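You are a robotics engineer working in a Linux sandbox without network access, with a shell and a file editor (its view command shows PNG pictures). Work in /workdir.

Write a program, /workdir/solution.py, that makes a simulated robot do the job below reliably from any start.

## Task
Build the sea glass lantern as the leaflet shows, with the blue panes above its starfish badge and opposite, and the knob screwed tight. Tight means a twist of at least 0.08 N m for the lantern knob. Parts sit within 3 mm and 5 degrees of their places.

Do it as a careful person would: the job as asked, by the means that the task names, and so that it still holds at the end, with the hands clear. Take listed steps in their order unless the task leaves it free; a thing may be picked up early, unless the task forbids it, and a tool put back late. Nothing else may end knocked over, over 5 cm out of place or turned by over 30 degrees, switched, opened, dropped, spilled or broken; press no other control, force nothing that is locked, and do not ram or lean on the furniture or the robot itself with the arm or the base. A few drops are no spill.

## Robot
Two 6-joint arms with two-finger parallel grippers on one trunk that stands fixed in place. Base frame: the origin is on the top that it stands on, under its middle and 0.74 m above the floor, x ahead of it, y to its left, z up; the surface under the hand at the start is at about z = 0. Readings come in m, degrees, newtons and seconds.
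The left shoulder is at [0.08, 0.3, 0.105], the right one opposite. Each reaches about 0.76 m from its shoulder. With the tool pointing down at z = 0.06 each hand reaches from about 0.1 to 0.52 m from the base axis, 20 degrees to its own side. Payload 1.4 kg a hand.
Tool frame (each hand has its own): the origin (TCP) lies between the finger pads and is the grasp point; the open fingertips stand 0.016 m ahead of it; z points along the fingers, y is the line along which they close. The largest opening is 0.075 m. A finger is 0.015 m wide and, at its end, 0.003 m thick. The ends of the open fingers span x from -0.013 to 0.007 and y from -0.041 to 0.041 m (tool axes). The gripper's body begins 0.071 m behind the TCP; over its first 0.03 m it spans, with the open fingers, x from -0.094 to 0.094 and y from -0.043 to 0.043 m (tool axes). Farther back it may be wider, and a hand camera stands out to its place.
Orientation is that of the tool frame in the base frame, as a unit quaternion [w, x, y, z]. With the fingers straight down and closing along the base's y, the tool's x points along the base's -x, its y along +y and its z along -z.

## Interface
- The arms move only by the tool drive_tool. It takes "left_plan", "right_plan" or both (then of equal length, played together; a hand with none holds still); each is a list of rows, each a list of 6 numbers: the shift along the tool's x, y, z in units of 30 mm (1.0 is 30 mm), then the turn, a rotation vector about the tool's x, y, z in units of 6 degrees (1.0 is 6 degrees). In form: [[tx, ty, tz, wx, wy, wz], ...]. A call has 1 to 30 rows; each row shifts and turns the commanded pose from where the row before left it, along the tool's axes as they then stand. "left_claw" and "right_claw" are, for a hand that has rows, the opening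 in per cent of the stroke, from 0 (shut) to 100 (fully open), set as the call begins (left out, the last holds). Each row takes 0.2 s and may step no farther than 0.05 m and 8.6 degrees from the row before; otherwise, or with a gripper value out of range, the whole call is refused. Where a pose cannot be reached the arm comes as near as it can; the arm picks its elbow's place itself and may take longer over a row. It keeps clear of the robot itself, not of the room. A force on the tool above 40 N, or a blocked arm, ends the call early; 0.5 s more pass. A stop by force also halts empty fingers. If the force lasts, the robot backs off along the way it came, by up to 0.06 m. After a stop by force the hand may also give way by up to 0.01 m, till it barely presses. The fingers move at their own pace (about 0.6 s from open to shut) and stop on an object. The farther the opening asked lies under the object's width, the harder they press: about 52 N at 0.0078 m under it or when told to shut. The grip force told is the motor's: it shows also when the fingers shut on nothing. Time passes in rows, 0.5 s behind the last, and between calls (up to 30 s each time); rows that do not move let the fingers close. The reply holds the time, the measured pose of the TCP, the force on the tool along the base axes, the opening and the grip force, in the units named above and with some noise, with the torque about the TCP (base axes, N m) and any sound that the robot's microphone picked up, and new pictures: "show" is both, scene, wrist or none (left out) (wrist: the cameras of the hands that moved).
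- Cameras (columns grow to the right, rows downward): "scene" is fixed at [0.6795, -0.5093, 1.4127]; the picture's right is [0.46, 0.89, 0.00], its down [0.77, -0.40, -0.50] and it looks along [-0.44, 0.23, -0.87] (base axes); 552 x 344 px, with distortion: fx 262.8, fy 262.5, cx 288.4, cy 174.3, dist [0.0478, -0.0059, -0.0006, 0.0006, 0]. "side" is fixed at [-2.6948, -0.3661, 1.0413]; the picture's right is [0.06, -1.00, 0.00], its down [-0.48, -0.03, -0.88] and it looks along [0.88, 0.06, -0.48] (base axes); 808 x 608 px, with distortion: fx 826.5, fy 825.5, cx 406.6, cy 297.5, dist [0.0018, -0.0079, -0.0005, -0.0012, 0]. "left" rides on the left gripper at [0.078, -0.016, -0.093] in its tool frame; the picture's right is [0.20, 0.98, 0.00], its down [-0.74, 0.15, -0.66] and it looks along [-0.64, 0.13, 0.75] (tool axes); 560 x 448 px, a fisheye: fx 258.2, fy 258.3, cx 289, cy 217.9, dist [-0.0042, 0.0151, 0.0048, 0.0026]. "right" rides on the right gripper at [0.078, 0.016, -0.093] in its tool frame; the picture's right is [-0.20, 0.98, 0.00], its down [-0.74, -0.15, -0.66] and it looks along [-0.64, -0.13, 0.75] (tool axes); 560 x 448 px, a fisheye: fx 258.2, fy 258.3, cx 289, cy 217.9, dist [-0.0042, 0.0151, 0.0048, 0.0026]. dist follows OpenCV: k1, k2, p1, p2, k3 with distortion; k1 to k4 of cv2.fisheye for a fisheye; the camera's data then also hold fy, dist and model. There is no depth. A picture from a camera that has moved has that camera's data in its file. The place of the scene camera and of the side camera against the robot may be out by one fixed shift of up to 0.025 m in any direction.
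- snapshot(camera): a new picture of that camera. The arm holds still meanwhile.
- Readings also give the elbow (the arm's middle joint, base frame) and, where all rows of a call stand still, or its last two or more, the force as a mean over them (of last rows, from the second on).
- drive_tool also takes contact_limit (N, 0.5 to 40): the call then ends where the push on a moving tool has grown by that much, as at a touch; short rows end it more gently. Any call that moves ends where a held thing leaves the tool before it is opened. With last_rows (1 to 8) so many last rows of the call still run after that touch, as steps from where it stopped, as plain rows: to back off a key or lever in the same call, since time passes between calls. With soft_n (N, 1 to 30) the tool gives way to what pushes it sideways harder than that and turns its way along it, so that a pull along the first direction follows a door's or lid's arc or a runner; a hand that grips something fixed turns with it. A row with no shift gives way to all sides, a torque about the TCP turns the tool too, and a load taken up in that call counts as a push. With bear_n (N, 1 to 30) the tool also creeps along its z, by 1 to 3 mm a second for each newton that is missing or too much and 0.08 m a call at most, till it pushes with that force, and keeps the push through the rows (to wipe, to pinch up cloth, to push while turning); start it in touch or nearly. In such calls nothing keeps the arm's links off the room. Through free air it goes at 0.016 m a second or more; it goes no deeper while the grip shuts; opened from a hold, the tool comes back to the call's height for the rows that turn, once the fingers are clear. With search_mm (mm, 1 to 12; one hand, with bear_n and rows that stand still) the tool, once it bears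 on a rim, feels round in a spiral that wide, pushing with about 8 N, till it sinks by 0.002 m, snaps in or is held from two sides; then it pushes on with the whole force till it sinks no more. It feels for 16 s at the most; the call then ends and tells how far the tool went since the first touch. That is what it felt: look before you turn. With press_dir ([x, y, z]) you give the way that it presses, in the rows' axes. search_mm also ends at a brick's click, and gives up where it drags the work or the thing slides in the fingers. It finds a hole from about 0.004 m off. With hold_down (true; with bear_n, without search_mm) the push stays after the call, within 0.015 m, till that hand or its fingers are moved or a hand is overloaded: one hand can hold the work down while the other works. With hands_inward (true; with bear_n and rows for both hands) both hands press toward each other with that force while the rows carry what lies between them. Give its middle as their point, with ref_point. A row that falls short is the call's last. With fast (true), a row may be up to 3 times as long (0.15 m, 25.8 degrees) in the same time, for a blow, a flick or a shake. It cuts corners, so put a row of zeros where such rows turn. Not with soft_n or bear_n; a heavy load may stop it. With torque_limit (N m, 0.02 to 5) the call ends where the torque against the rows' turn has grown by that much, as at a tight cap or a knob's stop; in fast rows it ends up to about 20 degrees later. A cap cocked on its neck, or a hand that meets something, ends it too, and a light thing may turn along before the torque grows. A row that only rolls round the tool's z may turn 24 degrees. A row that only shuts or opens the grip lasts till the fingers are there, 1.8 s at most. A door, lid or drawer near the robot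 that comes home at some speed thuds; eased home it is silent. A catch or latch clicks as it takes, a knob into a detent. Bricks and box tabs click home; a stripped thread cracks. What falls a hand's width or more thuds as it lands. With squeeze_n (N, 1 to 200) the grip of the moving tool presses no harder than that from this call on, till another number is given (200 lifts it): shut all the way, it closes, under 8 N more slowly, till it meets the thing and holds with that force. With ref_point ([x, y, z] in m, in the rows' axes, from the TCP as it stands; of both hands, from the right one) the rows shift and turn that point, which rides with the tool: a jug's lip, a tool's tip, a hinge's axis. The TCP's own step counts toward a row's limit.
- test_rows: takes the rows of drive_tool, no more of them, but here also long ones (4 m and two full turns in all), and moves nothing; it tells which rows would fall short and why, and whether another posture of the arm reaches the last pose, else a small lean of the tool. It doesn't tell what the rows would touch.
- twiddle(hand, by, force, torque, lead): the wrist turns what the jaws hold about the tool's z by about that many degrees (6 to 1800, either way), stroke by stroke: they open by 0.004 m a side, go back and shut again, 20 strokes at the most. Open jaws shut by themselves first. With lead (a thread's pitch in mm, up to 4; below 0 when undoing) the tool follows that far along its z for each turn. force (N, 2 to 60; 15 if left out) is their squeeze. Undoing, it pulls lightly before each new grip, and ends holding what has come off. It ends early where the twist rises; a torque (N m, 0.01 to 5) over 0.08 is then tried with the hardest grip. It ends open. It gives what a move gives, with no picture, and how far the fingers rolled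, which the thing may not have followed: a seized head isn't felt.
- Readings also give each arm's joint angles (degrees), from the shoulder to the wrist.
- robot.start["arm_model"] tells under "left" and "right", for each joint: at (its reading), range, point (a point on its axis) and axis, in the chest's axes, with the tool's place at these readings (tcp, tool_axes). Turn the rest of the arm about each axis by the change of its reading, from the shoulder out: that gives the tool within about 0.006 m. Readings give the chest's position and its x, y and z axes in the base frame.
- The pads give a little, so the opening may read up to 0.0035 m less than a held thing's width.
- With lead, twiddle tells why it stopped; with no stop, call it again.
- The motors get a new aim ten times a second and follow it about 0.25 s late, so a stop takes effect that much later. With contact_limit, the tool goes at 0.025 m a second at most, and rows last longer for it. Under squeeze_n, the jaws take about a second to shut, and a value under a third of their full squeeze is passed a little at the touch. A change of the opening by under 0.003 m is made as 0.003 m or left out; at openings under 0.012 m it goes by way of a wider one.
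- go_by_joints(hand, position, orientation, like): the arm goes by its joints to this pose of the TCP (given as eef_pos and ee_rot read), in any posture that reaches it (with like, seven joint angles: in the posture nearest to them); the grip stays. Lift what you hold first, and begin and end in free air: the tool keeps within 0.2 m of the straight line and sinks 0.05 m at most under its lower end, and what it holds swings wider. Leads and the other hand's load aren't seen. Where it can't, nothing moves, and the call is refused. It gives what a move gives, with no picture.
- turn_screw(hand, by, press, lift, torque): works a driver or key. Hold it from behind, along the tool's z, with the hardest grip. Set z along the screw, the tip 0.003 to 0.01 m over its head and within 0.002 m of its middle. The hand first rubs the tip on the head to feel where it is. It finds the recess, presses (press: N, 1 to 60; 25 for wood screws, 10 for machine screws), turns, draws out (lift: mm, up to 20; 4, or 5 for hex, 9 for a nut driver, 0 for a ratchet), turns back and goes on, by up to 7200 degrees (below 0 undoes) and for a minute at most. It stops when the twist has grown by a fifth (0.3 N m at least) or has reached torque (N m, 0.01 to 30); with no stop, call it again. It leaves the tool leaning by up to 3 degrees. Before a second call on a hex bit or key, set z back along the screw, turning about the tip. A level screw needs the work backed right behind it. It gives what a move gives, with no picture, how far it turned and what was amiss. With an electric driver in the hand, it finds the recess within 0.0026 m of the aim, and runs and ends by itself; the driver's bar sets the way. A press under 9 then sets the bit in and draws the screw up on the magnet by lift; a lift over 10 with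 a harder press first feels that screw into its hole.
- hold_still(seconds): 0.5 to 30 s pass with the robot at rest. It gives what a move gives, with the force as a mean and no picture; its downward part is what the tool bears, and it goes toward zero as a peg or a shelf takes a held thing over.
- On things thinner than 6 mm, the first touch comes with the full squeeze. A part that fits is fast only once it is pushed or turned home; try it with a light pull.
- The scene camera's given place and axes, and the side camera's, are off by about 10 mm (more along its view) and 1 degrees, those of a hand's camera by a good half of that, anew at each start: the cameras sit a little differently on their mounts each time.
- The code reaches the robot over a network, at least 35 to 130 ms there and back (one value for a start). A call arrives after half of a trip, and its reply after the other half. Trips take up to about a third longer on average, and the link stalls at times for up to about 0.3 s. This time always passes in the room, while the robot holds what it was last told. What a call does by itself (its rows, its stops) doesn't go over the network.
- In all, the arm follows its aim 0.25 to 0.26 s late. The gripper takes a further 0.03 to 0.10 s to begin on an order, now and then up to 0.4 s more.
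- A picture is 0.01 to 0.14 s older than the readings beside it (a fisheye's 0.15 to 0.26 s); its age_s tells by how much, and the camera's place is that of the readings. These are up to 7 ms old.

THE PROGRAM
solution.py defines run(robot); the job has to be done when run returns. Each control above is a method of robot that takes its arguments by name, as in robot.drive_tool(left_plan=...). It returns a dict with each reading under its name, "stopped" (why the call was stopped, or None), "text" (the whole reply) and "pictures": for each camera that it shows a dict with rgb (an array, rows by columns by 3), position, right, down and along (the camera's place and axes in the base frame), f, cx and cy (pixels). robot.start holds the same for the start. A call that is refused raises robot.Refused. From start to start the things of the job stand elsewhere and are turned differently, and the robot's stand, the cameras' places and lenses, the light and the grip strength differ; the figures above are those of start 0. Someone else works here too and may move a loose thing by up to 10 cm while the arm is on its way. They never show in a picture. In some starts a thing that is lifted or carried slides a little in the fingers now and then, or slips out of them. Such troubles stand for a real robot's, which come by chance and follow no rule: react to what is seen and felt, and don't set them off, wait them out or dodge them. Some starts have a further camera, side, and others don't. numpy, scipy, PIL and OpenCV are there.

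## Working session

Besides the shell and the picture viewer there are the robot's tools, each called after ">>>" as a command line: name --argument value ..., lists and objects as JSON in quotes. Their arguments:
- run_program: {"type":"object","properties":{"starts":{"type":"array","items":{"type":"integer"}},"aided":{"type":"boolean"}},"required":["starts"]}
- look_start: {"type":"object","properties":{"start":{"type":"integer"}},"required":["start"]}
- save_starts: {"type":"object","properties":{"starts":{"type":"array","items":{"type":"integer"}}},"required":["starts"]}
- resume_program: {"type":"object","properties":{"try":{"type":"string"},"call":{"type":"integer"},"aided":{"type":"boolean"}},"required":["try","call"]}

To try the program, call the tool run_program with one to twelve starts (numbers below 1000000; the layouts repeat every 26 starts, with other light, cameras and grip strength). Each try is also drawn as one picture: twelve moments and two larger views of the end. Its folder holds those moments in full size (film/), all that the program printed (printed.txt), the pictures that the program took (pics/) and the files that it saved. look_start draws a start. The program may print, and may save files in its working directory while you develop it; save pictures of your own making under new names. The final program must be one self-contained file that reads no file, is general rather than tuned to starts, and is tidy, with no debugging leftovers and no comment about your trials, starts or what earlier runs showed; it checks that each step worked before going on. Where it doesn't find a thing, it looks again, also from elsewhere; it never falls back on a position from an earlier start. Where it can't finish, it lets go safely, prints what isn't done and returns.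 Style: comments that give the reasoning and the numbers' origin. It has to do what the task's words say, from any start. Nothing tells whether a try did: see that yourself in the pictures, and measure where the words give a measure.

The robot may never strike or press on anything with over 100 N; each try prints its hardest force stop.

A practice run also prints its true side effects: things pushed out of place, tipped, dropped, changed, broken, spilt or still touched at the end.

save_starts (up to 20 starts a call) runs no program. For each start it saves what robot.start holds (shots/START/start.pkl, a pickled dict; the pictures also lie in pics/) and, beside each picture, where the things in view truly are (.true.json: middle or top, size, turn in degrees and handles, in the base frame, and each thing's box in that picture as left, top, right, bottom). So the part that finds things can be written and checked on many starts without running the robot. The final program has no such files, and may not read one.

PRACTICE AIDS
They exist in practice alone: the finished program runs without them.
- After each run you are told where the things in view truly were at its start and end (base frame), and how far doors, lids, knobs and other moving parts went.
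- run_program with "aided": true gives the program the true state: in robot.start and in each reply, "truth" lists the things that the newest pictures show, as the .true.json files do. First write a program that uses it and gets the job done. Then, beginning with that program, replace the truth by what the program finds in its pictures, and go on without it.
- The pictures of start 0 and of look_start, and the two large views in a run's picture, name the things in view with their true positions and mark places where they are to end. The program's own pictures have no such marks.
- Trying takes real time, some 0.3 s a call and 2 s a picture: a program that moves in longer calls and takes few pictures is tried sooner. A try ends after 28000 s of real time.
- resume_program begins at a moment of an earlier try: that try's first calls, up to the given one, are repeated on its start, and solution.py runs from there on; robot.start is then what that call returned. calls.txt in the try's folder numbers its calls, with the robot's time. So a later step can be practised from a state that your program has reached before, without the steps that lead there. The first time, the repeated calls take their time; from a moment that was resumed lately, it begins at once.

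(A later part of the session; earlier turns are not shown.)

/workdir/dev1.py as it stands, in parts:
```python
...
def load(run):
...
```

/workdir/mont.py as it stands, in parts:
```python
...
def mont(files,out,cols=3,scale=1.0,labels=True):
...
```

View /workdir/start0/pics/000_scene.png

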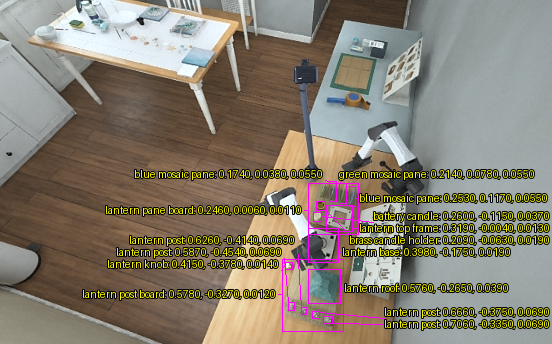

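```bash
cd /workdir; ls v; ls runs/005_start1 | head; ls runs/005_start1/pics | head -5; cat ba.py; cat tab.py; cat shots/1/pics/000_scene.true.json | head -80
```

```text
a.png
b.png
calls.txt
film
film.png
log.pkl
pics
printed.txt
solution.py
000_left.json
000_left.png
000_right.json
000_right.png
000_scene.json
from shapes_dev import *
import scipy.sparse as sp
def ba(views,masks,objs,reaches,verbose=True,fixcam=False):
    """objs: name -> dict(f,d (shared dict), free [dims], T, sig(6) prior)"""
    names=list(objs);dims=[]
    for o in objs.values():
        for k in o['free']:
            if not any(a is o['d'] and b==k for a,b in dims): dims.append((o['d'],k))
    nv=len(views);n=6*nv+6*len(names)+len(dims)
    for o in objs.values(): o.setdefault('T0',o['T'].copy())
    for reach in reaches:
        sh={k:o['f'](o['d']) for k,o in objs.items()}
        shd={}
        for k,o in objs.items():
            for a in o['free']:
                key=(id(o['d']),o['f'],a)
                if key not in shd: shd[key]=o['f']({**o['d'],a:o['d'][a]+0.05})
        blocks=[];stat={k:[] for k in names}
        for vi,v in enumerate(views):
            pic=v.setdefault('pic',None) or mkpic(v);Ti=inv(v['Tc']);mask=masks[v['hand']]*pic.valid
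            rel={k:Ti@objs[k]['T'] for k in names if objs[k].get('set',v.get('set'))==v.get('set')}
            for k in rel:
                oi=names.index(k);o=objs[k]
                if np.linalg.norm(rel[k][:3,3])>o.get('far',0.42): continue
                i,P,x,nn,dk,L=visible(pic,sh[k],rel[k],[(sh[j],rel[j]) for j in rel if j!=k],mask)
                if len(i)<8: continue
                off,w=match(pic,x,nn,dk,reach)
                nb=cKDTree(x).query_pairs(4,output_type='ndarray')
                if len(nb):
                    a,b=nb.T;c=(L[a]!=L[b])&(np.abs((nn[a]*nn[b]).sum(1))>0.95)&(np.abs(((x[a]-x[b])*nn[a]).sum(1))<2.5)
                    w[a[c]]*=0.1;w[b[c]]*=0.1
                J=jac(pic,rel[k],P,nn);eye=inv(rel[k])[:3,3]
                cols=[*range(6*vi,6*vi+6),*range(6*nv+6*oi,6*nv+6*oi+6)];Js=[-J@adjoint(inv(rel[k])),J]
                for a in o['free']:
                    P2=shd[(id(o['d']),o['f'],a)].edges(eye)[0][i]
                    Js.append((((P2-P)/0.05)*J[:,:3]).sum(1)[:,None]);cols.append(6*nv+6*len(names)+[j for j,(dd,kk) in enumerate(dims) if dd is o['d'] and kk==a][0])
                blocks.append((np.array(cols),np.hstack(Js),off,w));stat[k].append(np.c_[off,w,L])
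        H0=np.zeros(n);b0=np.zeros(n);H0[:6*nv]=np.tile([1e4]*3+[300]*3,nv)*(1e8 if fixcam else 1);H0[n-len(dims):]=0.5
        for oi,k in enumerate(names):
            s=slice(6*nv+6*oi,6*nv+6*oi+6);H0[s]=0.25/np.array(objs[k]['sig'])**2;b0[s]=-H0[s]*to_twist(inv(objs[k]['T0'])@objs[k]['T'])
        d=np.zeros(n)
        for it in range(4):
            H=np.diag(H0);b=b0.copy()
            for cols,J,off,w in blocks:
                r=off-J@d[cols];ww=w/(1+(r/(0.18*reach))**2)**(1 if it<2 else 2)
                H[np.ix_(cols,cols)]+=J.T@(ww[:,None]*J);b[cols]+=J.T@(ww*off)
            d=np.linalg.solve(H,b)
        for vi,v in enumerate(views): v['Tc']=v['Tc']@from_twist(d[6*vi:6*vi+6])
        for oi,k in enumerate(names): objs[k]['T']=objs[k]['T']@from_twist(d[6*nv+6*oi:6*nv+6*oi+6])
        for j,(dd,k) in enumerate(dims): dd[k]+=d[n-len(dims)+j]
    if verbose:
        for k in names:
            o=objs[k];s=np.vstack(stat[k]) if stat[k] else np.zeros((1,3));g=s[:,1]>0.2
            print(k,(o['T'][:3,3]*1e3).round(1),'yaw %.1f'%heading(o['T'][:3,0]),'tilt %.1f'%angle_between(o['T'][:3,2],EZ),len(s),'mad %.2f'%np.median(np.abs(s[g,0])),{a:round(float(o['d'][a]),2) for a in o['free']})
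    return stat
def ortho(views,masks,T,w,h,res,best=9,axis=None):
    g=np.mgrid[h/2:-h/2:-res,-w/2:w/2:res];P=apply(T,np.stack([g[1],g[0],0*g[0]],-1)*MM)
    c=[]
    for v in views:
        pic=mkpic(v);e=v['Tc'][:3,3]-T[:3,3];x=pic.project(apply(inv(v['Tc']),P))
        ok=pic.at(masks[v['hand']]*pic.valid,x).mean()
        c.append((ok**4*max(0,unit(e)@T[:3,2])/np.linalg.norm(e),cv2.remap(pic.rgb,x.astype('f4'),None,cv2.INTER_CUBIC)))
    c.sort(key=lambda a:-a[0])
    im=np.median([a[1] for a in c[:best]],0).clip(0,255)[...,::-1].astype('u1').copy()
    for k in range(-300,300,10):
        X=int((k+w/2)/res);Y=int((h/2-k)/res)
        cv2.line(im,(X,0),(X,12 if k%50==0 else 5),(0,0,255));cv2.line(im,(0,Y),(12 if k%50==0 else 5,Y),(0,0,255))
    return im
import json,glob,pickle,os
for s in range(40):
    th={}
    for f in glob.glob(f'shots/{s}/pics/*.true.json'):
        for t in json.load(open(f))['things']:
            th[(t['name'],tuple(t['centre']))]=t
    d=pickle.load(open(f'shots/{s}/start.pkl','rb'))
    print('==',s, list(d['pictures']), d['pictures']['scene']['position'], d['left_eef_pos'], d['right_eef_pos'], d['pictures']['scene']['rgb'].shape, d['pictures']['right']['rgb'].shape, d['pictures']['right']['f'])
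    def g(n): return [t for k,t in sorted(th.items()) if n in k[0]]
    for n in ['lantern base','post board','pane board','knob','roof','top frame','holder','battery']:
        for t in g(n): print('  ',n,t['centre'],t['yaw'],t['tilt'],end=';')
    print()
    print('   panes',[(t['name'][0],t['centre'][:2],t['yaw']) for t in sorted(g('mosaic'),key=lambda t:t['centre'][1])])
    print('   posts',[(t['centre'][:2],t['yaw']) for t in g('lantern post') if 'board' not in t['name']])
{"time_s": 0.0, "things": [{"name": "lantern post", "centre": [0.587, -0.454, 0.069], "size": [0.018, 0.018, 0.122], "yaw": -45.0, "tilt": 0, "foot_top_z": [0.008, 0.131], "box": [236, 271, 246, 283]}, {"name": "lantern post", "centre": [0.626, -0.414, 0.069], "size": [0.018, 0.018, 0.122], "yaw": -45.0, "tilt": 0, "foot_top_z": [0.008, 0.131], "box": [244, 283, 252, 293]}, {"name": "lantern post", "centre": [0.666, -0.375, 0.069], "size": [0.018, 0.018, 0.122], "yaw": -45.0, "tilt": 0, "foot_top_z": [0.008, 0.131], "box": [252, 294, 259, 304]}, {"name": "lantern post", "centre": [0.706, -0.335, 0.069], "size": [0.018, 0.018, 0.122], "yaw": -45.0, "tilt": 0, "foot_top_z": [0.008, 0.131], "box": [259, 306, 267, 315]}, {"name": "blue mosaic pane", "centre": [0.255, 0.122, 0.055], "size": [0.085, 0.004, 0.094], "yaw": -44.0, "tilt": 0, "foot_top_z": [0.008, 0.102], "box": [356, 214, 373, 231]}, {"name": "green mosaic pane", "centre": [0.138, 0.001, 0.055], "size": [0.085, 0.004, 0.094], "yaw": -44.0, "tilt": 0, "foot_top_z": [0.008, 0.102], "box": [333, 192, 347, 209]}, {"name": "green mosaic pane", "centre": [0.216, 0.081, 0.055], "size": [0.085, 0.004, 0.094], "yaw": -44.0, "tilt": 0, "foot_top_z": [0.008, 0.102], "box": [349, 206, 364, 224]}, {"name": "blue mosaic pane", "centre": [0.177, 0.041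, 0.055], "size": [0.085, 0.004, 0.094], "yaw": -44.0, "tilt": 0, "foot_top_z": [0.008, 0.102], "box": [341, 198, 355, 216]}, {"name": "brass candle holder", "centre": [0.213, -0.059, 0.019], "size": [0.05, 0.05, 0.022], "yaw": -44.0, "tilt": 0, "foot_top_z": [0.008, 0.03], "box": [324, 210, 334, 219]}, {"name": "battery candle", "centre": [0.265, -0.11, 0.037], "size": [0.038, 0.038, 0.058], "yaw": -44.0, "tilt": 0, "foot_top_z": [0.008, 0.066], "box": [315, 217, 323, 227]}, {"name": "lantern top frame", "centre": [0.322, 0.002, 0.013], "size": [0.12, 0.12, 0.01], "yaw": -44.0, "tilt": 0, "foot_top_z": [0.008, 0.018], "box": [323, 220, 356, 252]}, {"name": "lantern roof", "centre": [0.576, -0.265, 0.039], "size": [0.128, 0.128, 0.061], "yaw": -45.0, "tilt": 0, "foot_top_z": [0.008, 0.069], "box": [264, 261, 303, 303]}, {"name": "lantern knob", "centre": [0.5, -0.325, 0.024], "size": [0.028, 0.028, 0.031], "yaw": -1.0, "tilt": 0, "foot_top_z": [0.008, 0.039], "box": [270, 260, 275, 266]}, {"name": "lantern base", "centre": [0.398, -0.175, 0.019], "size": [0.15, 0.15, 0.038], "yaw": -45.0, "tilt": 0, "foot_top_z": [0.0, 0.038], "box": [292, 227, 326, 268]}, {"name": "lantern post board", "centre": [0.578, -0.327, 0.012], "size": [0.26, 0.24, 0.024], "yaw": -45.0, "tilt": 0, "foot_top_z": [0.0, 0.024], "box": [233, 249, 308, 326]}, {"name": "lantern pane board", "centre": [0.249, 0.01, 0.011], "size": [0.26, 0.24, 0.022], "yaw": -44.0, "tilt": 0, "foot_top_z": [0.0, 0.022], "box": [309, 195, 374, 256]}]}
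```

```bash
cd /workdir; python -c "
from mont import mont
import glob
f=sorted(glob.glob('runs/005_start1/pics/*_right.png'))
mont([f[i] for i in (0,10,15,20,25,30,35,40,45)],'v/a.png',3,1)
f=sorted(glob.glob('runs/004_start1/pics/*.png'))
print(len(f))
"; cat mont.py
```

```text
15
import sys,cv2,numpy as np
def mont(files,out,cols=3,scale=1.0,labels=True):
    ims=[cv2.imread(f) if isinstance(f,str) else f for f in files]
    ims=[cv2.resize(i,None,fx=scale,fy=scale,interpolation=cv2.INTER_AREA if scale<1 else cv2.INTER_CUBIC) for i in ims]
    h=max(i.shape[0] for i in ims); w=max(i.shape[1] for i in ims)
    rows=(len(ims)+cols-1)//cols
    M=np.zeros((rows*h,cols*w,3),np.uint8)
    for k,i in enumerate(ims):
        y,x=k//cols*h,k%cols*w
        M[y:y+i.shape[0],x:x+i.shape[1]]=i
        if labels and isinstance(files[k],str): cv2.putText(M,files[k][-28:],(x+3,y+14),0,0.45,(0,255,255),1)
    cv2.imwrite(out,M)
if __name__=='__main__':
    mont(sys.argv[4:],sys.argv[1],int(sys.argv[2]),float(sys.argv[3]))
```

View /workdir/v/a.png

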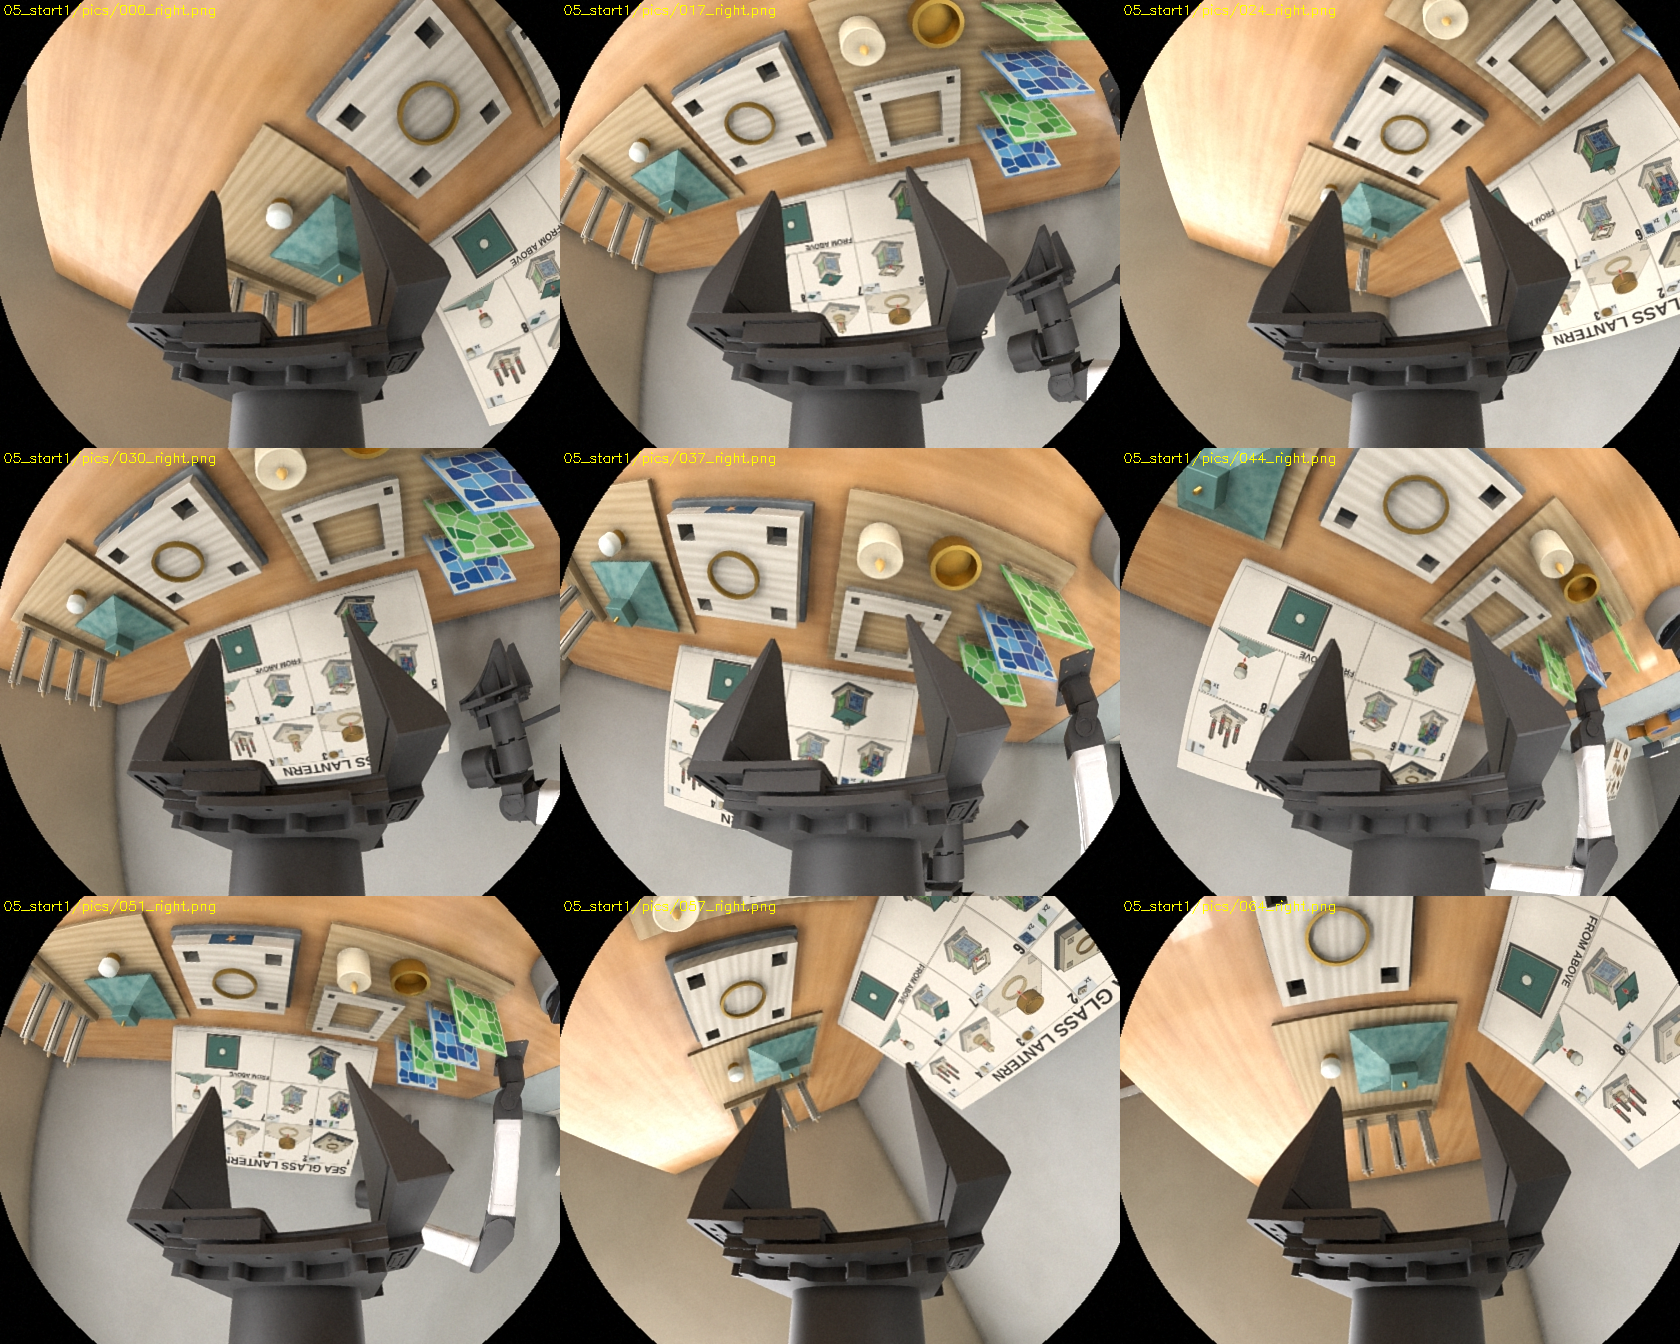

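```bash
cd /workdir; ls runs/004_start1/pics; python tab.py | head -110 | cut -c1-420
```

```text
000_left.json
000_left.png
000_right.json
000_right.png
000_scene.json
000_scene.png
000_side.json
000_side.png
008_right.json
008_right.png
010_right.json
010_right.png
011_right.json
011_right.png
012_right.json
012_right.png
013_right.json
013_right.png
015_right.json
015_right.png
016_right.json
016_right.png
017_right.json
017_right.png
019_right.json
019_right.png
020_right.json
020_right.png
023_right.json
023_right.png
== 0 ['scene', 'right', 'left', 'side'] [ 0.6795 -0.5093  1.4127] [0.3088, 0.2968, 0.1293] [0.4001, -0.2966, 0.1307] (344, 552, 3) (448, 560, 3) 258.2
   lantern base [0.398, -0.175, 0.019] -45.0 0;   post board [0.578, -0.327, 0.012] -45.0 0;   pane board [0.246, 0.006, 0.011] -45.0 0;   knob [0.415, -0.378, 0.014] -37.0 93;   roof [0.576, -0.265, 0.039] -45.0 0;   top frame [0.319, -0.004, 0.013] -45.0 0;   holder [0.209, -0.063, 0.019] -45.0 0;   battery [0.26, -0.115, 0.037] -45.0 0;
   panes [('g', [0.134, -0.001], -45.0), ('b', [0.174, 0.038], -45.0), ('g', [0.214, 0.078], -45.0), ('b', [0.253, 0.117], -45.0)]
   posts [([0.587, -0.454], -45.0), ([0.626, -0.414], -45.0), ([0.666, -0.375], -45.0), ([0.706, -0.335], -45.0)]
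== 1 ['scene', 'right', 'left', 'side'] [ 0.8157 -0.2171  1.2796] [0.3085, 0.2961, 0.1343] [0.3996, -0.2963, 0.1307] (344, 552, 3) (448, 560, 3) 258.2
   lantern base [0.398, -0.175, 0.019] -45.0 0;   post board [0.578, -0.327, 0.012] -45.0 0;   pane board [0.249, 0.01, 0.011] -44.0 0;   knob [0.5, -0.325, 0.024] -1.0 0;   roof [0.576, -0.265, 0.039] -45.0 0;   top frame [0.322, 0.002, 0.013] -44.0 0;   holder [0.213, -0.059, 0.019] -44.0 0;   battery [0.265, -0.11, 0.037] -44.0 0;
   panes [('g', [0.138, 0.001], -44.0), ('b', [0.177, 0.041], -44.0), ('g', [0.216, 0.081], -44.0), ('b', [0.255, 0.122], -44.0)]
   posts [([0.587, -0.454], -45.0), ([0.626, -0.414], -45.0), ([0.666, -0.375], -45.0), ([0.706, -0.335], -45.0)]
== 2 ['scene', 'right', 'left', 'side'] [-1.5877  0.4743  1.0925] [0.3893, 0.2184, 0.1302] [0.3994, -0.2965, 0.1306] (344, 552, 3) (448, 560, 3) 258.2
   lantern base [0.398, -0.175, 0.019] -45.0 0;   post board [0.578, -0.327, 0.012] -45.0 0;   pane board [0.246, 0.006, 0.011] -45.0 0;   knob [0.449, -0.337, 0.024] -103.0 0;   roof [0.576, -0.265, 0.039] -45.0 0;   top frame [0.319, -0.004, 0.013] -45.0 0;   battery [0.229, -0.136, 0.037] 149.0 0;
   panes [('g', [0.134, -0.001], -45.0), ('b', [0.174, 0.038], -45.0), ('g', [0.214, 0.078], -45.0), ('b', [0.253, 0.117], -45.0)]
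   posts [([0.587, -0.454], -45.0), ([0.626, -0.414], -45.0), ([0.666, -0.375], -45.0), ([0.706, -0.335], -45.0)]
== 3 ['scene', 'right', 'left', 'side'] [ 0.8036 -0.4234  1.2946] [0.3086, 0.2962, 0.13] [0.3993, -0.2966, 0.1307] (344, 552, 3) (448, 560, 3) 258.2
   lantern base [0.398, -0.175, 0.019] -45.0 0;   post board [0.578, -0.327, 0.012] -45.0 0;   pane board [0.246, 0.006, 0.011] -45.0 0;   knob [0.399, -0.407, 0.016] -62.0 146;   roof [0.538, -0.315, 0.039] 133.0 0;   top frame [0.319, -0.004, 0.013] -45.0 0;   holder [0.209, -0.063, 0.019] -45.0 0;   battery [0.207, -0.188, 0.019] 141.0 90;
   panes [('g', [0.134, -0.001], -45.0), ('b', [0.174, 0.038], -45.0), ('g', [0.214, 0.078], -45.0), ('b', [0.253, 0.117], -45.0)]
   posts [([0.587, -0.454], -45.0), ([0.626, -0.414], -45.0), ([0.666, -0.375], -45.0), ([0.706, -0.335], -45.0)]
== 4 ['scene', 'right', 'left', 'side'] [ 0.7191 -0.6943  1.3543] [0.3008, 0.2416, 0.1297] [0.1572, -0.5368, 0.131] (344, 552, 3) (448, 560, 3) 258.2
   lantern base [0.398, -0.245, 0.019] -45.0 0;   pane board [0.246, -0.065, 0.011] -45.0 0;   knob [0.455, -0.383, 0.024] -170.0 0;   roof [0.576, -0.336, 0.039] -45.0 0;   top frame [0.319, -0.074, 0.013] -45.0 0;   holder [0.082, -0.084, 0.017] -134.0 15;   battery [0.247, -0.208, 0.037] 53.0 0;
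   panes [('g', [0.134, -0.072], -45.0), ('b', [0.174, -0.033], -45.0), ('g', [0.214, 0.007], -45.0), ('b', [0.253, 0.047], -45.0)]
   posts [([0.587, -0.525], -45.0), ([0.626, -0.485], -45.0), ([0.666, -0.445], -45.0), ([0.706, -0.406], -45.0)]
== 5 ['scene', 'right', 'left', 'side'] [ 0.7392 -0.163   1.3737] [0.3083, 0.2965, 0.1299] [0.3996, -0.2965, 0.1308] (344, 552, 3) (448, 560, 3) 258.2
   lantern base [0.398, -0.175, 0.019] -45.0 0;   post board [0.589, -0.343, 0.012] -42.0 0;   pane board [0.254, 0.002, 0.011] -47.0 0;   knob [0.473, -0.346, 0.024] 171.0 0;   roof [0.625, -0.301, 0.039] 142.0 0;   top frame [0.326, -0.01, 0.013] -47.0 0;   holder [0.214, -0.065, 0.019] -47.0 0;   battery [0.264, -0.119, 0.037] -47.0 0;
   panes [('g', [0.142, -0.001], -47.0), ('b', [0.183, 0.037], -47.0), ('g', [0.224, 0.075], -47.0), ('b', [0.265, 0.113], -47.0)]
   posts [([0.605, -0.469], -42.0), ([0.642, -0.427], -42.0), ([0.679, -0.386], -42.0), ([0.717, -0.344], -42.0)]
== 6 ['scene', 'right', 'left', 'side'] [-0.7863  0.745   1.4112] [0.3083, 0.2967, 0.1333] [0.3992, -0.2973, 0.1307] (344, 552, 3) (448, 560, 3) 258.2
   lantern base [0.398, -0.175, 0.019] -45.0 0;   post board [0.578, -0.327, 0.012] -45.0 0;   pane board [0.246, 0.006, 0.011] -45.0 0;   knob [0.43, -0.337, 0.024] -19.0 0;   roof [0.613, -0.291, 0.039] 35.0 0;   top frame [0.319, -0.004, 0.013] -45.0 0;   holder [0.209, -0.063, 0.019] -45.0 0;   battery [0.26, -0.115, 0.037] -45.0 0;
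   panes [('g', [0.134, -0.001], -45.0), ('b', [0.174, 0.038], -45.0), ('g', [0.214, 0.078], -45.0), ('b', [0.253, 0.117], -45.0)]
   posts [([0.587, -0.454], -45.0), ([0.626, -0.414], -45.0), ([0.666, -0.375], -45.0), ([0.706, -0.335], -45.0)]
== 7 ['scene', 'right', 'left', 'side'] [ 0.5619 -0.3685  1.5259] [0.3089, 0.2968, 0.1295] [0.3997, -0.2964, 0.1305] (344, 552, 3) (448, 560, 3) 258.2
   lantern base [0.398, -0.175, 0.019] -45.0 0;   post board [0.58, -0.329, 0.012] -43.0 0;   pane board [0.246, 0.006, 0.011] -45.0 0;   knob [0.481, -0.398, 0.024] -79.0 0;   roof [0.576, -0.268, 0.039] -43.0 0;   top frame [0.337, -0.005, 0.013] -143.0 0;   holder [0.209, -0.063, 0.019] -45.0 0;   battery [0.26, -0.115, 0.037] -45.0 0;
   panes [('g', [0.134, -0.001], -45.0), ('b', [0.174, 0.038], -45.0), ('g', [0.214, 0.078], -45.0), ('b', [0.253, 0.117], -45.0)]
   posts [([0.594, -0.456], -43.0), ([0.632, -0.415], -43.0), ([0.67, -0.374], -43.0), ([0.708, -0.333], -43.0)]
== 8 ['scene', 'right', 'left', 'side'] [-0.1415 -1.4793  1.37  ] [0.3088, 0.2965, 0.1299] [0.3993, -0.2966, 0.1308] (344, 552, 3) (448, 560, 3) 258.2
   lantern base [0.398, -0.175, 0.019] -45.0 0;   post board [0.59, -0.342, 0.012] -43.0 0;   pane board [0.246, 0.006, 0.011] -45.0 0;   knob [0.506, -0.386, 0.024] 124.0 0;   roof [0.585, -0.28, 0.039] -43.0 0;   top frame [0.319, -0.004, 0.013] -45.0 0;   holder [0.189, -0.084, 0.019] 118.0 0;   battery [0.291, -0.105, 0.037] 138.0 0;
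   panes [('g', [0.134, -0.001], -45.0), ('b', [0.174, 0.038], -45.0), ('g', [0.214, 0.078], -45.0), ('b', [0.253, 0.117], -45.0)]
   posts [([0.603, -0.468], -43.0), ([0.641, -0.427], -43.0), ([0.679, -0.386], -43.0), ([0.717, -0.345], -43.0)]
== 9 ['scene', 'right', 'left', 'side'] [-0.3067 -1.5129  1.3409] [0.306, 0.2966, 0.1461] [0.3999, -0.2966, 0.1306] (344, 552, 3) (448, 560, 3) 258.2
   lantern base [0.398, -0.175, 0.019] -45.0 0;   post board [0.575, -0.317, 0.012] -46.0 0;   knob [0.502, -0.357, 0.024] 81.0 0;   roof [0.574, -0.255, 0.039] -46.0 0;   top frame [0.326, -0.005, 0.013] -44.0 0;   holder [0.217, -0.066, 0.019] -44.0 0;   battery [0.272, -0.099, 0.037] -123.0 0;
   panes [('g', [0.141, -0.007], -44.0), ('b', [0.18, 0.034], -44.0), ('g', [0.219, 0.074], -44.0), ('b', [0.257, 0.115], -44.0)]
   posts [([0.581, -0.444], -46.0), ([0.621, -0.406], -46.0), ([0.661, -0.367], -46.0), ([0.702, -0.328], -46.0)]
== 10 ['scene', 'right', 'left', 'side'] [-1.3768  0.6534  1.1554] [0.3089, 0.2966, 0.1393] [0.3994, -0.2969, 0.1308] (344, 552, 3) (448, 560, 3) 258.2
   lantern base [0.398, -0.175, 0.019] -45.0 0;   post board [0.578, -0.327, 0.012] -45.0 0;   pane board [0.246, 0.006, 0.011] -45.0 0;   knob [0.407, -0.398, 0.016] -76.0 180;   roof [0.576, -0.265, 0.039] -45.0 0;   top frame [0.303, -0.006, 0.013] 132.0 0;   holder [0.209, -0.063, 0.019] -45.0 0;   battery [0.26, -0.115, 0.037] -45.0 0;
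   panes [('g', [0.134, -0.001], -45.0), ('b', [0.174, 0.038], -45.0), ('g', [0.214, 0.078], -45.0), ('b', [0.253, 0.117], -45.0)]
   posts [([0.587, -0.454], -45.0), ([0.626, -0.414], -45.0), ([0.666, -0.375], -45.0), ([0.706, -0.335], -45.0)]
== 11 ['scene', 'right', 'left', 'side'] [-0.291  -1.5453  1.3137] [0.3086, 0.2967, 0.1296] [0.3999, -0.297, 0.1306] (344, 552, 3) (448, 560, 3) 258.2
   lantern base [0.398, -0.175, 0.019] -45.0 0;   post board [0.578, -0.327, 0.012] -45.0 0;   pane board [0.246, 0.006, 0.011] -45.0 0;   knob [0.451, -0.363, 0.024] -39.0 0;   roof [0.576, -0.265, 0.039] -45.0 0;   top frame [0.32, -0.032, 0.013] -131.0 0;   battery [0.21, -0.151, 0.033] 115.0 20;
   panes [('g', [0.134, -0.001], -45.0), ('b', [0.174, 0.038], -45.0), ('g', [0.214, 0.078], -45.0), ('b', [0.253, 0.117], -45.0)]
   posts [([0.587, -0.454], -45.0), ([0.626, -0.414], -45.0), ([0.666, -0.375], -45.0), ([0.706, -0.335], -45.0)]
== 12 ['scene', 'right', 'left', 'side'] [ 0.5678 -0.1357  1.5043] [0.3888, 0.2192, 0.1297] [0.3995, -0.297, 0.131] (344, 552, 3) (448, 560, 3) 258.2
   lantern base [0.398, -0.175, 0.019] -45.0 0;   post board [0.578, -0.327, 0.012] -45.0 0;   pane board [0.246, 0.006, 0.011] -45.0 0;   knob [0.488, -0.4, 0.024] -131.0 0;   roof [0.554, -0.261, 0.039] 59.0 0;   top frame [0.319, -0.004, 0.013] -45.0 0;   holder [0.209, -0.063, 0.019] -45.0 0;   battery [0.254, -0.135, 0.037] 96.0 0;
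   panes [('g', [0.134, -0.001], -45.0), ('b', [0.174, 0.038], -45.0), ('g', [0.214, 0.078], -45.0), ('b', [0.253, 0.117], -45.0)]
   posts [([0.587, -0.454], -45.0), ([0.626, -0.414], -45.0), ([0.666, -0.375], -45.0), ([0.706, -0.335], -45.0)]
== 13 ['scene', 'right', 'left', 'side'] [ 0.8142 -0.499   1.2826] [0.3082, 0.2964, 0.1467] [0.3995, -0.2968, 0.1306] (344, 552, 3) (448, 560, 3) 258.2
   lantern base [0.398, -0.175, 0.019] -45.0 0;   post board [0.576, -0.329, 0.012] -41.0 0;   pane board [0.246, 0.006, 0.011] -45.0 0;   knob [0.443, -0.367, 0.024] -88.0 0;   roof [0.57, -0.268, 0.039] -41.0 0;   top frame [0.319, -0.004, 0.013] -45.0 0;   holder [0.226, -0.051, 0.019] -130.0 0;   battery [0.177, -0.093, 0.037] 47.0 0;
   panes [('g', [0.134, -0.001], -45.0), ('b', [0.174, 0.038], -45.0), ('g', [0.214, 0.078], -45.0), ('b', [0.253, 0.117], -45.0)]
   posts [([0.593, -0.456], -41.0), ([0.63, -0.413], -41.0), ([0.667, -0.371], -41.0), ([0.704, -0.329], -41.0)]
== 14 ['scene', 'right', 'left', 'side'] [ 0.826  -0.3006  1.2751] [0.3087, 0.2963, 0.1297] [0.3999, -0.2968, 0.1306] (344, 552, 3) (448, 560, 3) 258.2
   lantern base [0.398, -0.175, 0.019] -45.0 0;   post board [0.578, -0.327, 0.012] -45.0 0;   pane board [0.246, 0.006, 0.011] -45.0 0;   knob [0.46, -0.366, 0.024] 141.0 0;   roof [0.602, -0.264, 0.039] -134.0 0;   top frame [0.319, -0.004, 0.013] -45.0 0;   holder [0.209, -0.063, 0.019] -45.0 0;   battery [0.269, -0.102, 0.037] 126.0 0;
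   panes [('g', [0.134, -0.001], -45.0), ('b', [0.174, 0.038], -45.0), ('g', [0.214, 0.078], -45.0), ('b', [0.253, 0.117], -45.0)]
   posts [([0.587, -0.454], -45.0), ([0.626, -0.414], -45.0), ([0.666, -0.375], -45.0), ([0.706, -0.335], -45.0)]
== 15 ['scene', 'right', 'left', 'side'] [ 0.7373 -0.3546  1.3698] [0.3083, 0.2966, 0.1297] [0.3993, -0.2969, 0.1306] (344, 552, 3) (448, 560, 3) 258.2
   lantern base [0.398, -0.175, 0.019] -45.0 0;   post board [0.578, -0.327, 0.012] -45.0 0;   pane board [0.246, 0.006, 0.011] -45.0 0;   knob [0.474, -0.325, 0.024] -123.0 0;   roof [0.576, -0.265, 0.039] -45.0 0;   top frame [0.319, -0.004, 0.013] -45.0 0;   holder [0.209, -0.063, 0.019] -45.0 0;   battery [0.26, -0.095, 0.037] -50.0 0;
   panes [('g', [0.134, -0.001], -45.0), ('b', [0.174, 0.038], -45.0), ('g', [0.214, 0.078], -45.0), ('b', [0.253, 0.117], -45.0)]
   posts [([0.587, -0.454], -45.0), ([0.626, -0.414], -45.0), ([0.666, -0.375], -45.0), ([0.706, -0.335], -45.0)]
== 16 ['scene', 'right', 'left', 'side'] [-1.8775 -0.136   1.0019] [0.3082, 0.2964, 0.1301] [0.4001, -0.2971, 0.1307] (344, 552, 3) (448, 560, 3) 258.2
   lantern base [0.398, -0.175, 0.019] -45.0 0;   post board [0.578, -0.327, 0.012] -45.0 0;   knob [0.496, -0.381, 0.024] -83.0 0;   roof [0.576, -0.265, 0.039] -45.0 0;   top frame [0.319, -0.004, 0.013] -45.0 0;   holder [0.209, -0.063, 0.019] -45.0 0;   battery [0.237, -0.211, 0.019] -39.0 90;
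   panes [('g', [0.134, -0.001], -45.0), ('b', [0.174, 0.038], -45.0), ('g', [0.214, 0.078], -45.0), ('b', [0.253, 0.117], -45.0)]
   posts [([0.587, -0.454], -45.0), ([0.626, -0.414], -45.0), ([0.666, -0.375], -45.0), ([0.706, -0.335], -45.0)]
== 17 ['scene', 'right', 'left', 'side'] [ 0.7155 -0.4925  1.3807] [0.3089, 0.2962, 0.132] [0.3999, -0.2973, 0.1307] (344, 552, 3) (448, 560, 3) 258.2
   lantern base [0.398, -0.175, 0.019] -45.0 0;   post board [0.578, -0.327, 0.012] -45.0 0;   pane board [0.246, 0.006, 0.011] -45.0 0;   knob [0.445, -0.319, 0.024] -20.0 0;   roof [0.6, -0.283, 0.039] -41.0 0;   top frame [0.337, -0.013, 0.013] -49.0 0;   holder [0.209, -0.063, 0.019] -45.0 0;   battery [0.26, -0.115, 0.037] -45.0 0;
   panes [('g', [0.134, -0.001], -45.0), ('b', [0.174, 0.038], -45.0), ('g', [0.214, 0.078], -45.0), ('b', [0.253, 0.117], -45.0)]
   posts [([0.587, -0.454], -45.0), ([0.626, -0.414], -45.0), ([0.666, -0.375], -45.0), ([0.706, -0.335], -45.0)]
== 18 ['scene', 'right', 'left', 'side'] [ 0.7999 -0.4033  1.3031] [0.3085, 0.2967, 0.13] [0.3999, -0.2969, 0.1308] (344, 552, 3) (448, 560, 3) 258.2
   lantern base [0.398, -0.175, 0.019] -45.0 0;   post board [0.578, -0.327, 0.012] -45.0 0;   pane board [0.246, 0.006, 0.011] -45.0 0;   knob [0.431, -0.334, 0.024] -22.0 0;   roof [0.576, -0.265, 0.039] -45.0 0;   top frame [0.319, -0.004, 0.013] -45.0 0;   holder [0.175, -0.097, 0.019] 68.0 21;   battery [0.26, -0.115, 0.037] -45.0 0;
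   panes [('g', [0.134, -0.001], -45.0), ('b', [0.174, 0.038], -45.0), ('g', [0.214, 0.078], -45.0), ('b', [0.253, 0.117], -45.0)]
   posts [([0.587, -0.454], -45.0), ([0.626, -0.414], -45.0), ([0.666, -0.375], -45.0), ([0.706, -0.335], -45.0)]
== 19 ['scene', 'right', 'left', 'side'] [-0.3    -1.4676  1.3936] [0.3892, 0.2187, 0.1278] [0.3997, -0.2974, 0.1304] (344, 552, 3) (448, 560, 3) 258.2
   lantern base [0.398, -0.175, 0.019] -45.0 0;   post board [0.578, -0.327, 0.012] -45.0 0;   pane board [0.246, 0.006, 0.011] -45.0 0;   knob [0.394, -0.408, 0.016] -12.0 146;   roof [0.516, -0.307, 0.039] 136.0 0;   top frame [0.329, 0.013, 0.013] 133.0 0;   holder [0.261, -0.094, 0.019] -131.0 0;   battery [0.185, -0.172, 0.019] -43.0 90;
   panes [('g', [0.134, -0.001], -45.0), ('b', [0.174, 0.038], -45.0), ('g', [0.214, 0.078], -45.0), ('b', [0.253, 0.117], -45.0)]
   posts [([0.587, -0.454], -45.0), ([0.626, -0.414], -45.0), ([0.666, -0.375], -45.0), ([0.706, -0.335], -45.0)]
== 20 ['scene', 'right', 'left', 'side'] [-0.9137  0.7733  1.3432] [0.3078, 0.2972, 0.1366] [0.1606, -0.5357, 0.131] (344, 552, 3) (448, 560, 3) 258.2
   pane board [0.246, 0.006, 0.011] -45.0 0;   knob [0.494, -0.406, 0.024] -14.0 0;   roof [0.583, -0.268, 0.039] 71.0 0;   top frame [0.319, -0.004, 0.013] -45.0 0;   holder [0.209, -0.063, 0.019] -45.0 0;   battery [0.272, -0.108, 0.037] 58.0 0;
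   panes [('g', [0.134, -0.001], -45.0), ('b', [0.174, 0.038], -45.0), ('g', [0.214, 0.078], -45.0), ('b', [0.253, 0.117], -45.0)]
   posts [([0.604, -0.468], -44.0), ([0.642, -0.427], -44.0), ([0.681, -0.387], -44.0), ([0.72, -0.346], -44.0)]
== 21 ['scene', 'right', 'left', 'side'] [ 0.727  -0.5768  1.3778] [0.3898, 0.2186, 0.1309] [0.3997, -0.2969, 0.1306] (344, 552, 3) (448, 560, 3) 258.2
   lantern base [0.398, -0.175, 0.019] -45.0 0;   post board [0.582, -0.339, 0.012] -38.0 0;   pane board [0.246, 0.006, 0.011] -45.0 0;   knob [0.463, -0.34, 0.024] 176.0 0;   roof [0.573, -0.278, 0.039] -38.0 0;   top frame [0.319, -0.004, 0.013] -45.0 0;   holder [0.209, -0.063, 0.019] -45.0 0;   battery [0.254, -0.128, 0.037] -100.0 0;
   panes [('g', [0.134, -0.001], -45.0), ('b', [0.174, 0.038], -45.0), ('g', [0.214, 0.078], -45.0), ('b', [0.253, 0.117], -45.0)]
   posts [([0.605, -0.464], -38.0), ([0.64, -0.42], -38.0), ([0.675, -0.376], -38.0), ([0.709, -0.332], -38.0)]
== 22 ['scene', 'right', 'left', 'side'] [-0.8163  0.7626  1.3262] [0.3012, 0.2412, 0.131] [0.1576, -0.5365, 0.1311] (344, 552, 3) (448, 560, 3) 258.2
   lantern base [0.398, -0.245, 0.019] -45.0 0;   pane board [0.246, -0.065, 0.011] -45.0 0;   knob [0.466, -0.416, 0.024] 66.0 0;   roof [0.572, -0.34, 0.039] -43.0 0;   top frame [0.319, -0.074, 0.013] -45.0 0;   holder [0.209, -0.134, 0.019] -45.0 0;   battery [0.095, -0.108, 0.033] -92.0 18;
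   panes [('g', [0.134, -0.072], -45.0), ('b', [0.174, -0.033], -45.0), ('g', [0.214, 0.007], -45.0), ('b', [0.253, 0.047], -45.0)]
   posts [([0.588, -0.528], -43.0), ([0.626, -0.487], -43.0), ([0.665, -0.447], -43.0), ([0.703, -0.406], -43.0)]
== 23 ['scene', 'right', 'left', 'side'] [ 0.2306 -1.0836  1.5138] [0.3896, 0.2187, 0.1327] [0.3994, -0.2968, 0.1307] (344, 552, 3) (448, 560, 3) 258.2
   lantern base [0.398, -0.175, 0.019] -45.0 0;   post board [0.578, -0.327, 0.012] -45.0 0;   pane board [0.246, 0.006, 0.011] -45.0 0;   knob [0.455, -0.337, 0.024] -7.0 0;   roof [0.576, -0.265, 0.039] -45.0 0;   top frame [0.319, -0.004, 0.013] -45.0 0;   battery [0.256, -0.126, 0.037] 164.0 0;
   panes [('g', [0.134, -0.001], -45.0), ('b', [0.174, 0.038], -45.0), ('g', [0.214, 0.078], -45.0), ('b', [0.253, 0.117], -45.0)]
   posts [([0.587, -0.454], -45.0), ([0.626, -0.414], -45.0), ([0.666, -0.375], -45.0), ([0.706, -0.335], -45.0)]
== 24 ['scene', 'right', 'left', 'side'] [-1.1524  0.8667  1.0959] [0.3084, 0.2963, 0.1297] [0.3994, -0.2965, 0.1308] (344, 552, 3) (448, 560, 3) 258.2
   lantern base [0.398, -0.175, 0.019] -45.0 0;   post board [0.582, -0.333, 0.012] -44.0 0;   knob [0.464, -0.359, 0.024] 164.0 0;   roof [0.609, -0.292, 0.039] 129.0 0;   top frame [0.317, -0.008, 0.013] -46.0 0;   holder [0.206, -0.066, 0.019] -46.0 0;   battery [0.235, -0.143, 0.037] -92.0 0;
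   panes [('g', [0.133, -0.003], -46.0), ('b', [0.173, 0.036], -46.0), ('g', [0.214, 0.075], -46.0), ('b', [0.254, 0.114], -46.0)]
   posts [([0.593, -0.46], -44.0), ([0.632, -0.42], -44.0), ([0.671, -0.38], -44.0), ([0.71, -0.339], -44.0)]
== 25 ['scene', 'right', 'left', 'side'] [-0.4129 -1.6597  1.183 ] [0.3086, 0.2966, 0.1298] [0.3996, -0.2974, 0.1306] (344, 552, 3) (448, 560, 3) 258.2
   lantern base [0.398, -0.175, 0.019] -45.0 0;   post board [0.578, -0.327, 0.012] -45.0 0;   knob [0.464, -0.301, 0.024] 22.0 0;   roof [0.611, -0.284, 0.039] -132.0 0;   top frame [0.319, -0.004, 0.013] -45.0 0;   holder [0.22, -0.049, 0.019] 143.0 0;   battery [0.193, -0.178, 0.019] 139.0 90;
   panes [('g', [0.134, -0.001], -45.0), ('b', [0.174, 0.038], -45.0), ('g', [0.214, 0.078], -45.0), ('b', [0.253, 0.117], -45.0)]
   posts [([0.587, -0.454], -45.0), ([0.626, -0.414], -45.0), ([0.666, -0.375], -45.0), ([0.706, -0.335], -45.0)]
== 26 ['scene', 'right', 'left', 'side'] [ 0.8414 -0.315   1.2583] [0.3085, 0.2968, 0.1291] [0.4, -0.2966, 0.1308] (344, 552, 3) (448, 560, 3) 258.2
   lantern base [0.398, -0.175, 0.019] -45.0 0;   post board [0.578, -0.327, 0.012] -45.0 0;   knob [0.415, -0.378, 0.014] -37.0 93;   roof [0.576, -0.265, 0.039] -45.0 0;   top frame [0.319, -0.004, 0.013] -45.0 0;   holder [0.209, -0.063, 0.019] -45.0 0;   battery [0.26, -0.115, 0.037] -45.0 0;
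   panes [('g', [0.134, -0.001], -45.0), ('b', [0.174, 0.038], -45.0), ('g', [0.214, 0.078], -45.0), ('b', [0.253, 0.117], -45.0)]
   posts [([0.587, -0.454], -45.0), ([0.626, -0.414], -45.0), ([0.666, -0.375], -45.0), ([0.706, -0.335], -45.0)]
== 27 ['scene', 'right', 'left', 'side'] [ 0.8137 -0.488   1.276 ] [0.3084, 0.2963, 0.134] [0.3996, -0.2965, 0.1307] (344, 552, 3) (448, 560, 3) 258.2
   lantern base [0.398, -0.175, 0.019] -45.0 0;   post board [0.578, -0.327, 0.012] -45.0 0;   pane board [0.249, 0.01, 0.011] -44.0 0;   knob [0.5, -0.325, 0.024] -1.0 0;   roof [0.576, -0.265, 0.039] -45.0 0;   top frame [0.322, 0.002, 0.013] -44.0 0;   holder [0.213, -0.059, 0.019] -44.0 0;   battery [0.265, -0.11, 0.037] -44.0 0;
```

```bash
cd /workdir; python -c "
import pickle
d=pickle.load(open('shots/1/start.pkl','rb'))
for k,v in d.items():
    if k!='pictures': print(k,v)
for c,p in d['pictures'].items(): print(c,{k:v for k,v in p.items() if k!='rgb'})
"
```

```text
stopped None
text time: 0.0
left_eef_pos: [0.3085, 0.2961, 0.1343]
left_ee_rot: [0.003, -0.004, 1.0, -0.005]
left_ft_force: [-0.5, -0.5, 0.2]
left_torque: [-0.03, -0.01, 0.02]
left_grip_width: 0.075
left_gripper_force: 0.1
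left_joint angles: [0.3, 4.1, 0.0, 98.2, 77.4, 89.4, 0.9]
left_elbow: [0.0989, 0.2998, 0.368]
right_eef_pos: [0.3996, -0.2963, 0.1307]
right_ee_rot: [0.003, 0.005, 1.0, 0.004]
right_ft_force: [-0.8, -1.0, 0.2]
right_torque: [-0.01, 0.0, 0.0]
right_grip_width: 0.075
right_gripper_force: 0.0
right_joint angles: [0.3, 24.9, 0.0, 72.8, 82.0, 89.5, 0.8]
right_elbow: [0.1909, -0.2992, 0.3451]
chest position: [-0.0, -0.0, 0.1049]
chest axes: [[1.0, 0.0, 0.0], [0.0, 1.0, 0.0], [0.0, 0.0, 1.0]]
time 0.0
left_eef_pos [0.3085, 0.2961, 0.1343]
left_ee_rot [0.003, -0.004, 1.0, -0.005]
left_ft_force [-0.5, -0.5, 0.2]
left_torque [-0.03, -0.01, 0.02]
left_grip_width 0.075
left_gripper_force 0.1
left_joint angles [0.3, 4.1, 0.0, 98.2, 77.4, 89.4, 0.9]
left_elbow [0.0989, 0.2998, 0.368]
right_eef_pos [0.3996, -0.2963, 0.1307]
right_ee_rot [0.003, 0.005, 1.0, 0.004]
right_ft_force [-0.8, -1.0, 0.2]
right_torque [-0.01, 0.0, 0.0]
right_grip_width 0.075
right_gripper_force 0.0
right_joint angles [0.3, 24.9, 0.0, 72.8, 82.0, 89.5, 0.8]
right_elbow [0.1909, -0.2992, 0.3451]
chest position [-0.0, -0.0, 0.1049]
chest axes [[1.0, 0.0, 0.0], [0.0, 1.0, 0.0], [0.0, 0.0, 1.0]]
arm_model {'left': {'at': [0.33, 4.09, 0.0, 98.21, 77.36, 89.4, 0.87], 'range': [[-148.0, 173.0], [-88.0, 118.0], [0.0, 0.0], [2.0, 175.0], [-88.0, 88.0], [2.0, 178.0], [-118.0, 118.0]], 'point': [[0.06, 0.3, -0.0409], [0.08, 0.2999, 0.0], [0.08, 0.2999, 0.0], [0.0988, 0.2997, 0.2634], [0.351, 0.2983, 0.2698], [0.3909, 0.2981, 0.196], [0.3516, 0.2979, 0.1605]], 'axis': [[0.0, 0.0, -1.0], [0.0058, 1.0, 0.0], [0.0, 0.0, 0.0], [0.0058, 1.0, 0.0], [0.0058, 1.0, 0.0], [1.0, -0.0058, 0.006], [-0.0059, 0.0105, 0.9999]], 'slides': [False, False, False, False, False, False, False], 'tcp': [0.3084, 0.2961, 0.0293], 'tool_axes': [[-0.9999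, -0.0093, -0.0058], [-0.0093, 0.9999, -0.0106], [0.0059, -0.0105, -0.9999]]}, 'right': {'at': [0.25, 24.89, 0.0, 72.76, 81.95, 89.48, 0.82], 'range': [[-148.0, 173.0], [-88.0, 118.0], [0.0, 0.0], [2.0, 175.0], [-88.0, 88.0], [2.0, 178.0], [-118.0, 118.0]], 'point': [[0.06, -0.3, -0.0409], [0.08, -0.2999, 0.0], [0.08, -0.2999, 0.0], [0.1911, -0.2994, 0.2395], [0.4419, -0.2983, 0.2663], [0.4819, -0.2981, 0.1926], [0.4427, -0.298, 0.1571]], 'axis': [[0.0, 0.0, 1.0], [-0.0044, 1.0, 0.0], [0.0, 0.0, 0.0], [-0.0044, 1.0, 0.0], [-0.0044, 1.0, 0.0], [-1.0, -0.0044, -0.0069], [0.0069, 0.0092, -0.9999]], 'slides': [False, False, False, False, False, False, False], 'tcp': [0.3996, -0.2964, 0.0258], 'tool_axes': [[-0.9999, 0.0099, -0.0068], [0.0098, 0.9999, 0.0092], [0.0069, 0.0092, -0.9999]]}}
scene {'position': array([ 0.8157, -0.2171,  1.2796]), 'right': array([-0.1124,  0.9937,  0.    ]), 'down': array([ 0.8191,  0.0927, -0.5662]), 'along': array([-0.5626, -0.0636, -0.8243]), 'f': 248.2, 'cx': 288.4, 'cy': 174.3, 'fy': 248.0, 'dist': array([ 0.0478, -0.0059, -0.0006,  0.0006,  0.    ]), 'model': 'radial', 'age_s': 0.046}
right {'position': array([ 0.3204, -0.2803,  0.2231]), 'right': array([0.2117, 0.9773, 0.0105]), 'down': array([ 0.7324, -0.1658,  0.6605]), 'along': array([ 0.6472, -0.1322, -0.7508]), 'f': 258.2, 'cx': 289.0, 'cy': 217.9, 'fy': 258.3, 'dist': array([-0.0042,  0.0151,  0.0048,  0.0026]), 'model': 'fisheye', 'age_s': 0.211}
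left {'position': array([0.2299, 0.2797, 0.227 ]), 'right': array([-0.2126,  0.9771, -0.0117]), 'down': array([0.733 , 0.1673, 0.6592]), 'along': array([ 0.6462,  0.1316, -0.7518]), 'f': 258.2, 'cx': 289.0, 'cy': 217.9, 'fy': 258.3, 'dist': array([-0.0042,  0.0151,  0.0048,  0.0026]), 'model': 'fisheye', 'age_s': 0.243}
side {'position': array([-1.7838,  0.5507,  0.6218]), 'right': array([-0.7202, -0.6938,  0.    ]), 'down': array([-0.278 ,  0.2886, -0.9162]), 'along': array([ 0.6356, -0.6598, -0.4008]), 'f': 489.5, 'cx': 406.6, 'cy': 297.5, 'fy': 488.9, 'dist': array([ 0.0018, -0.0079, -0.0005, -0.0012,  0.    ]), 'model': 'radial', 'age_s': 0.047}
```

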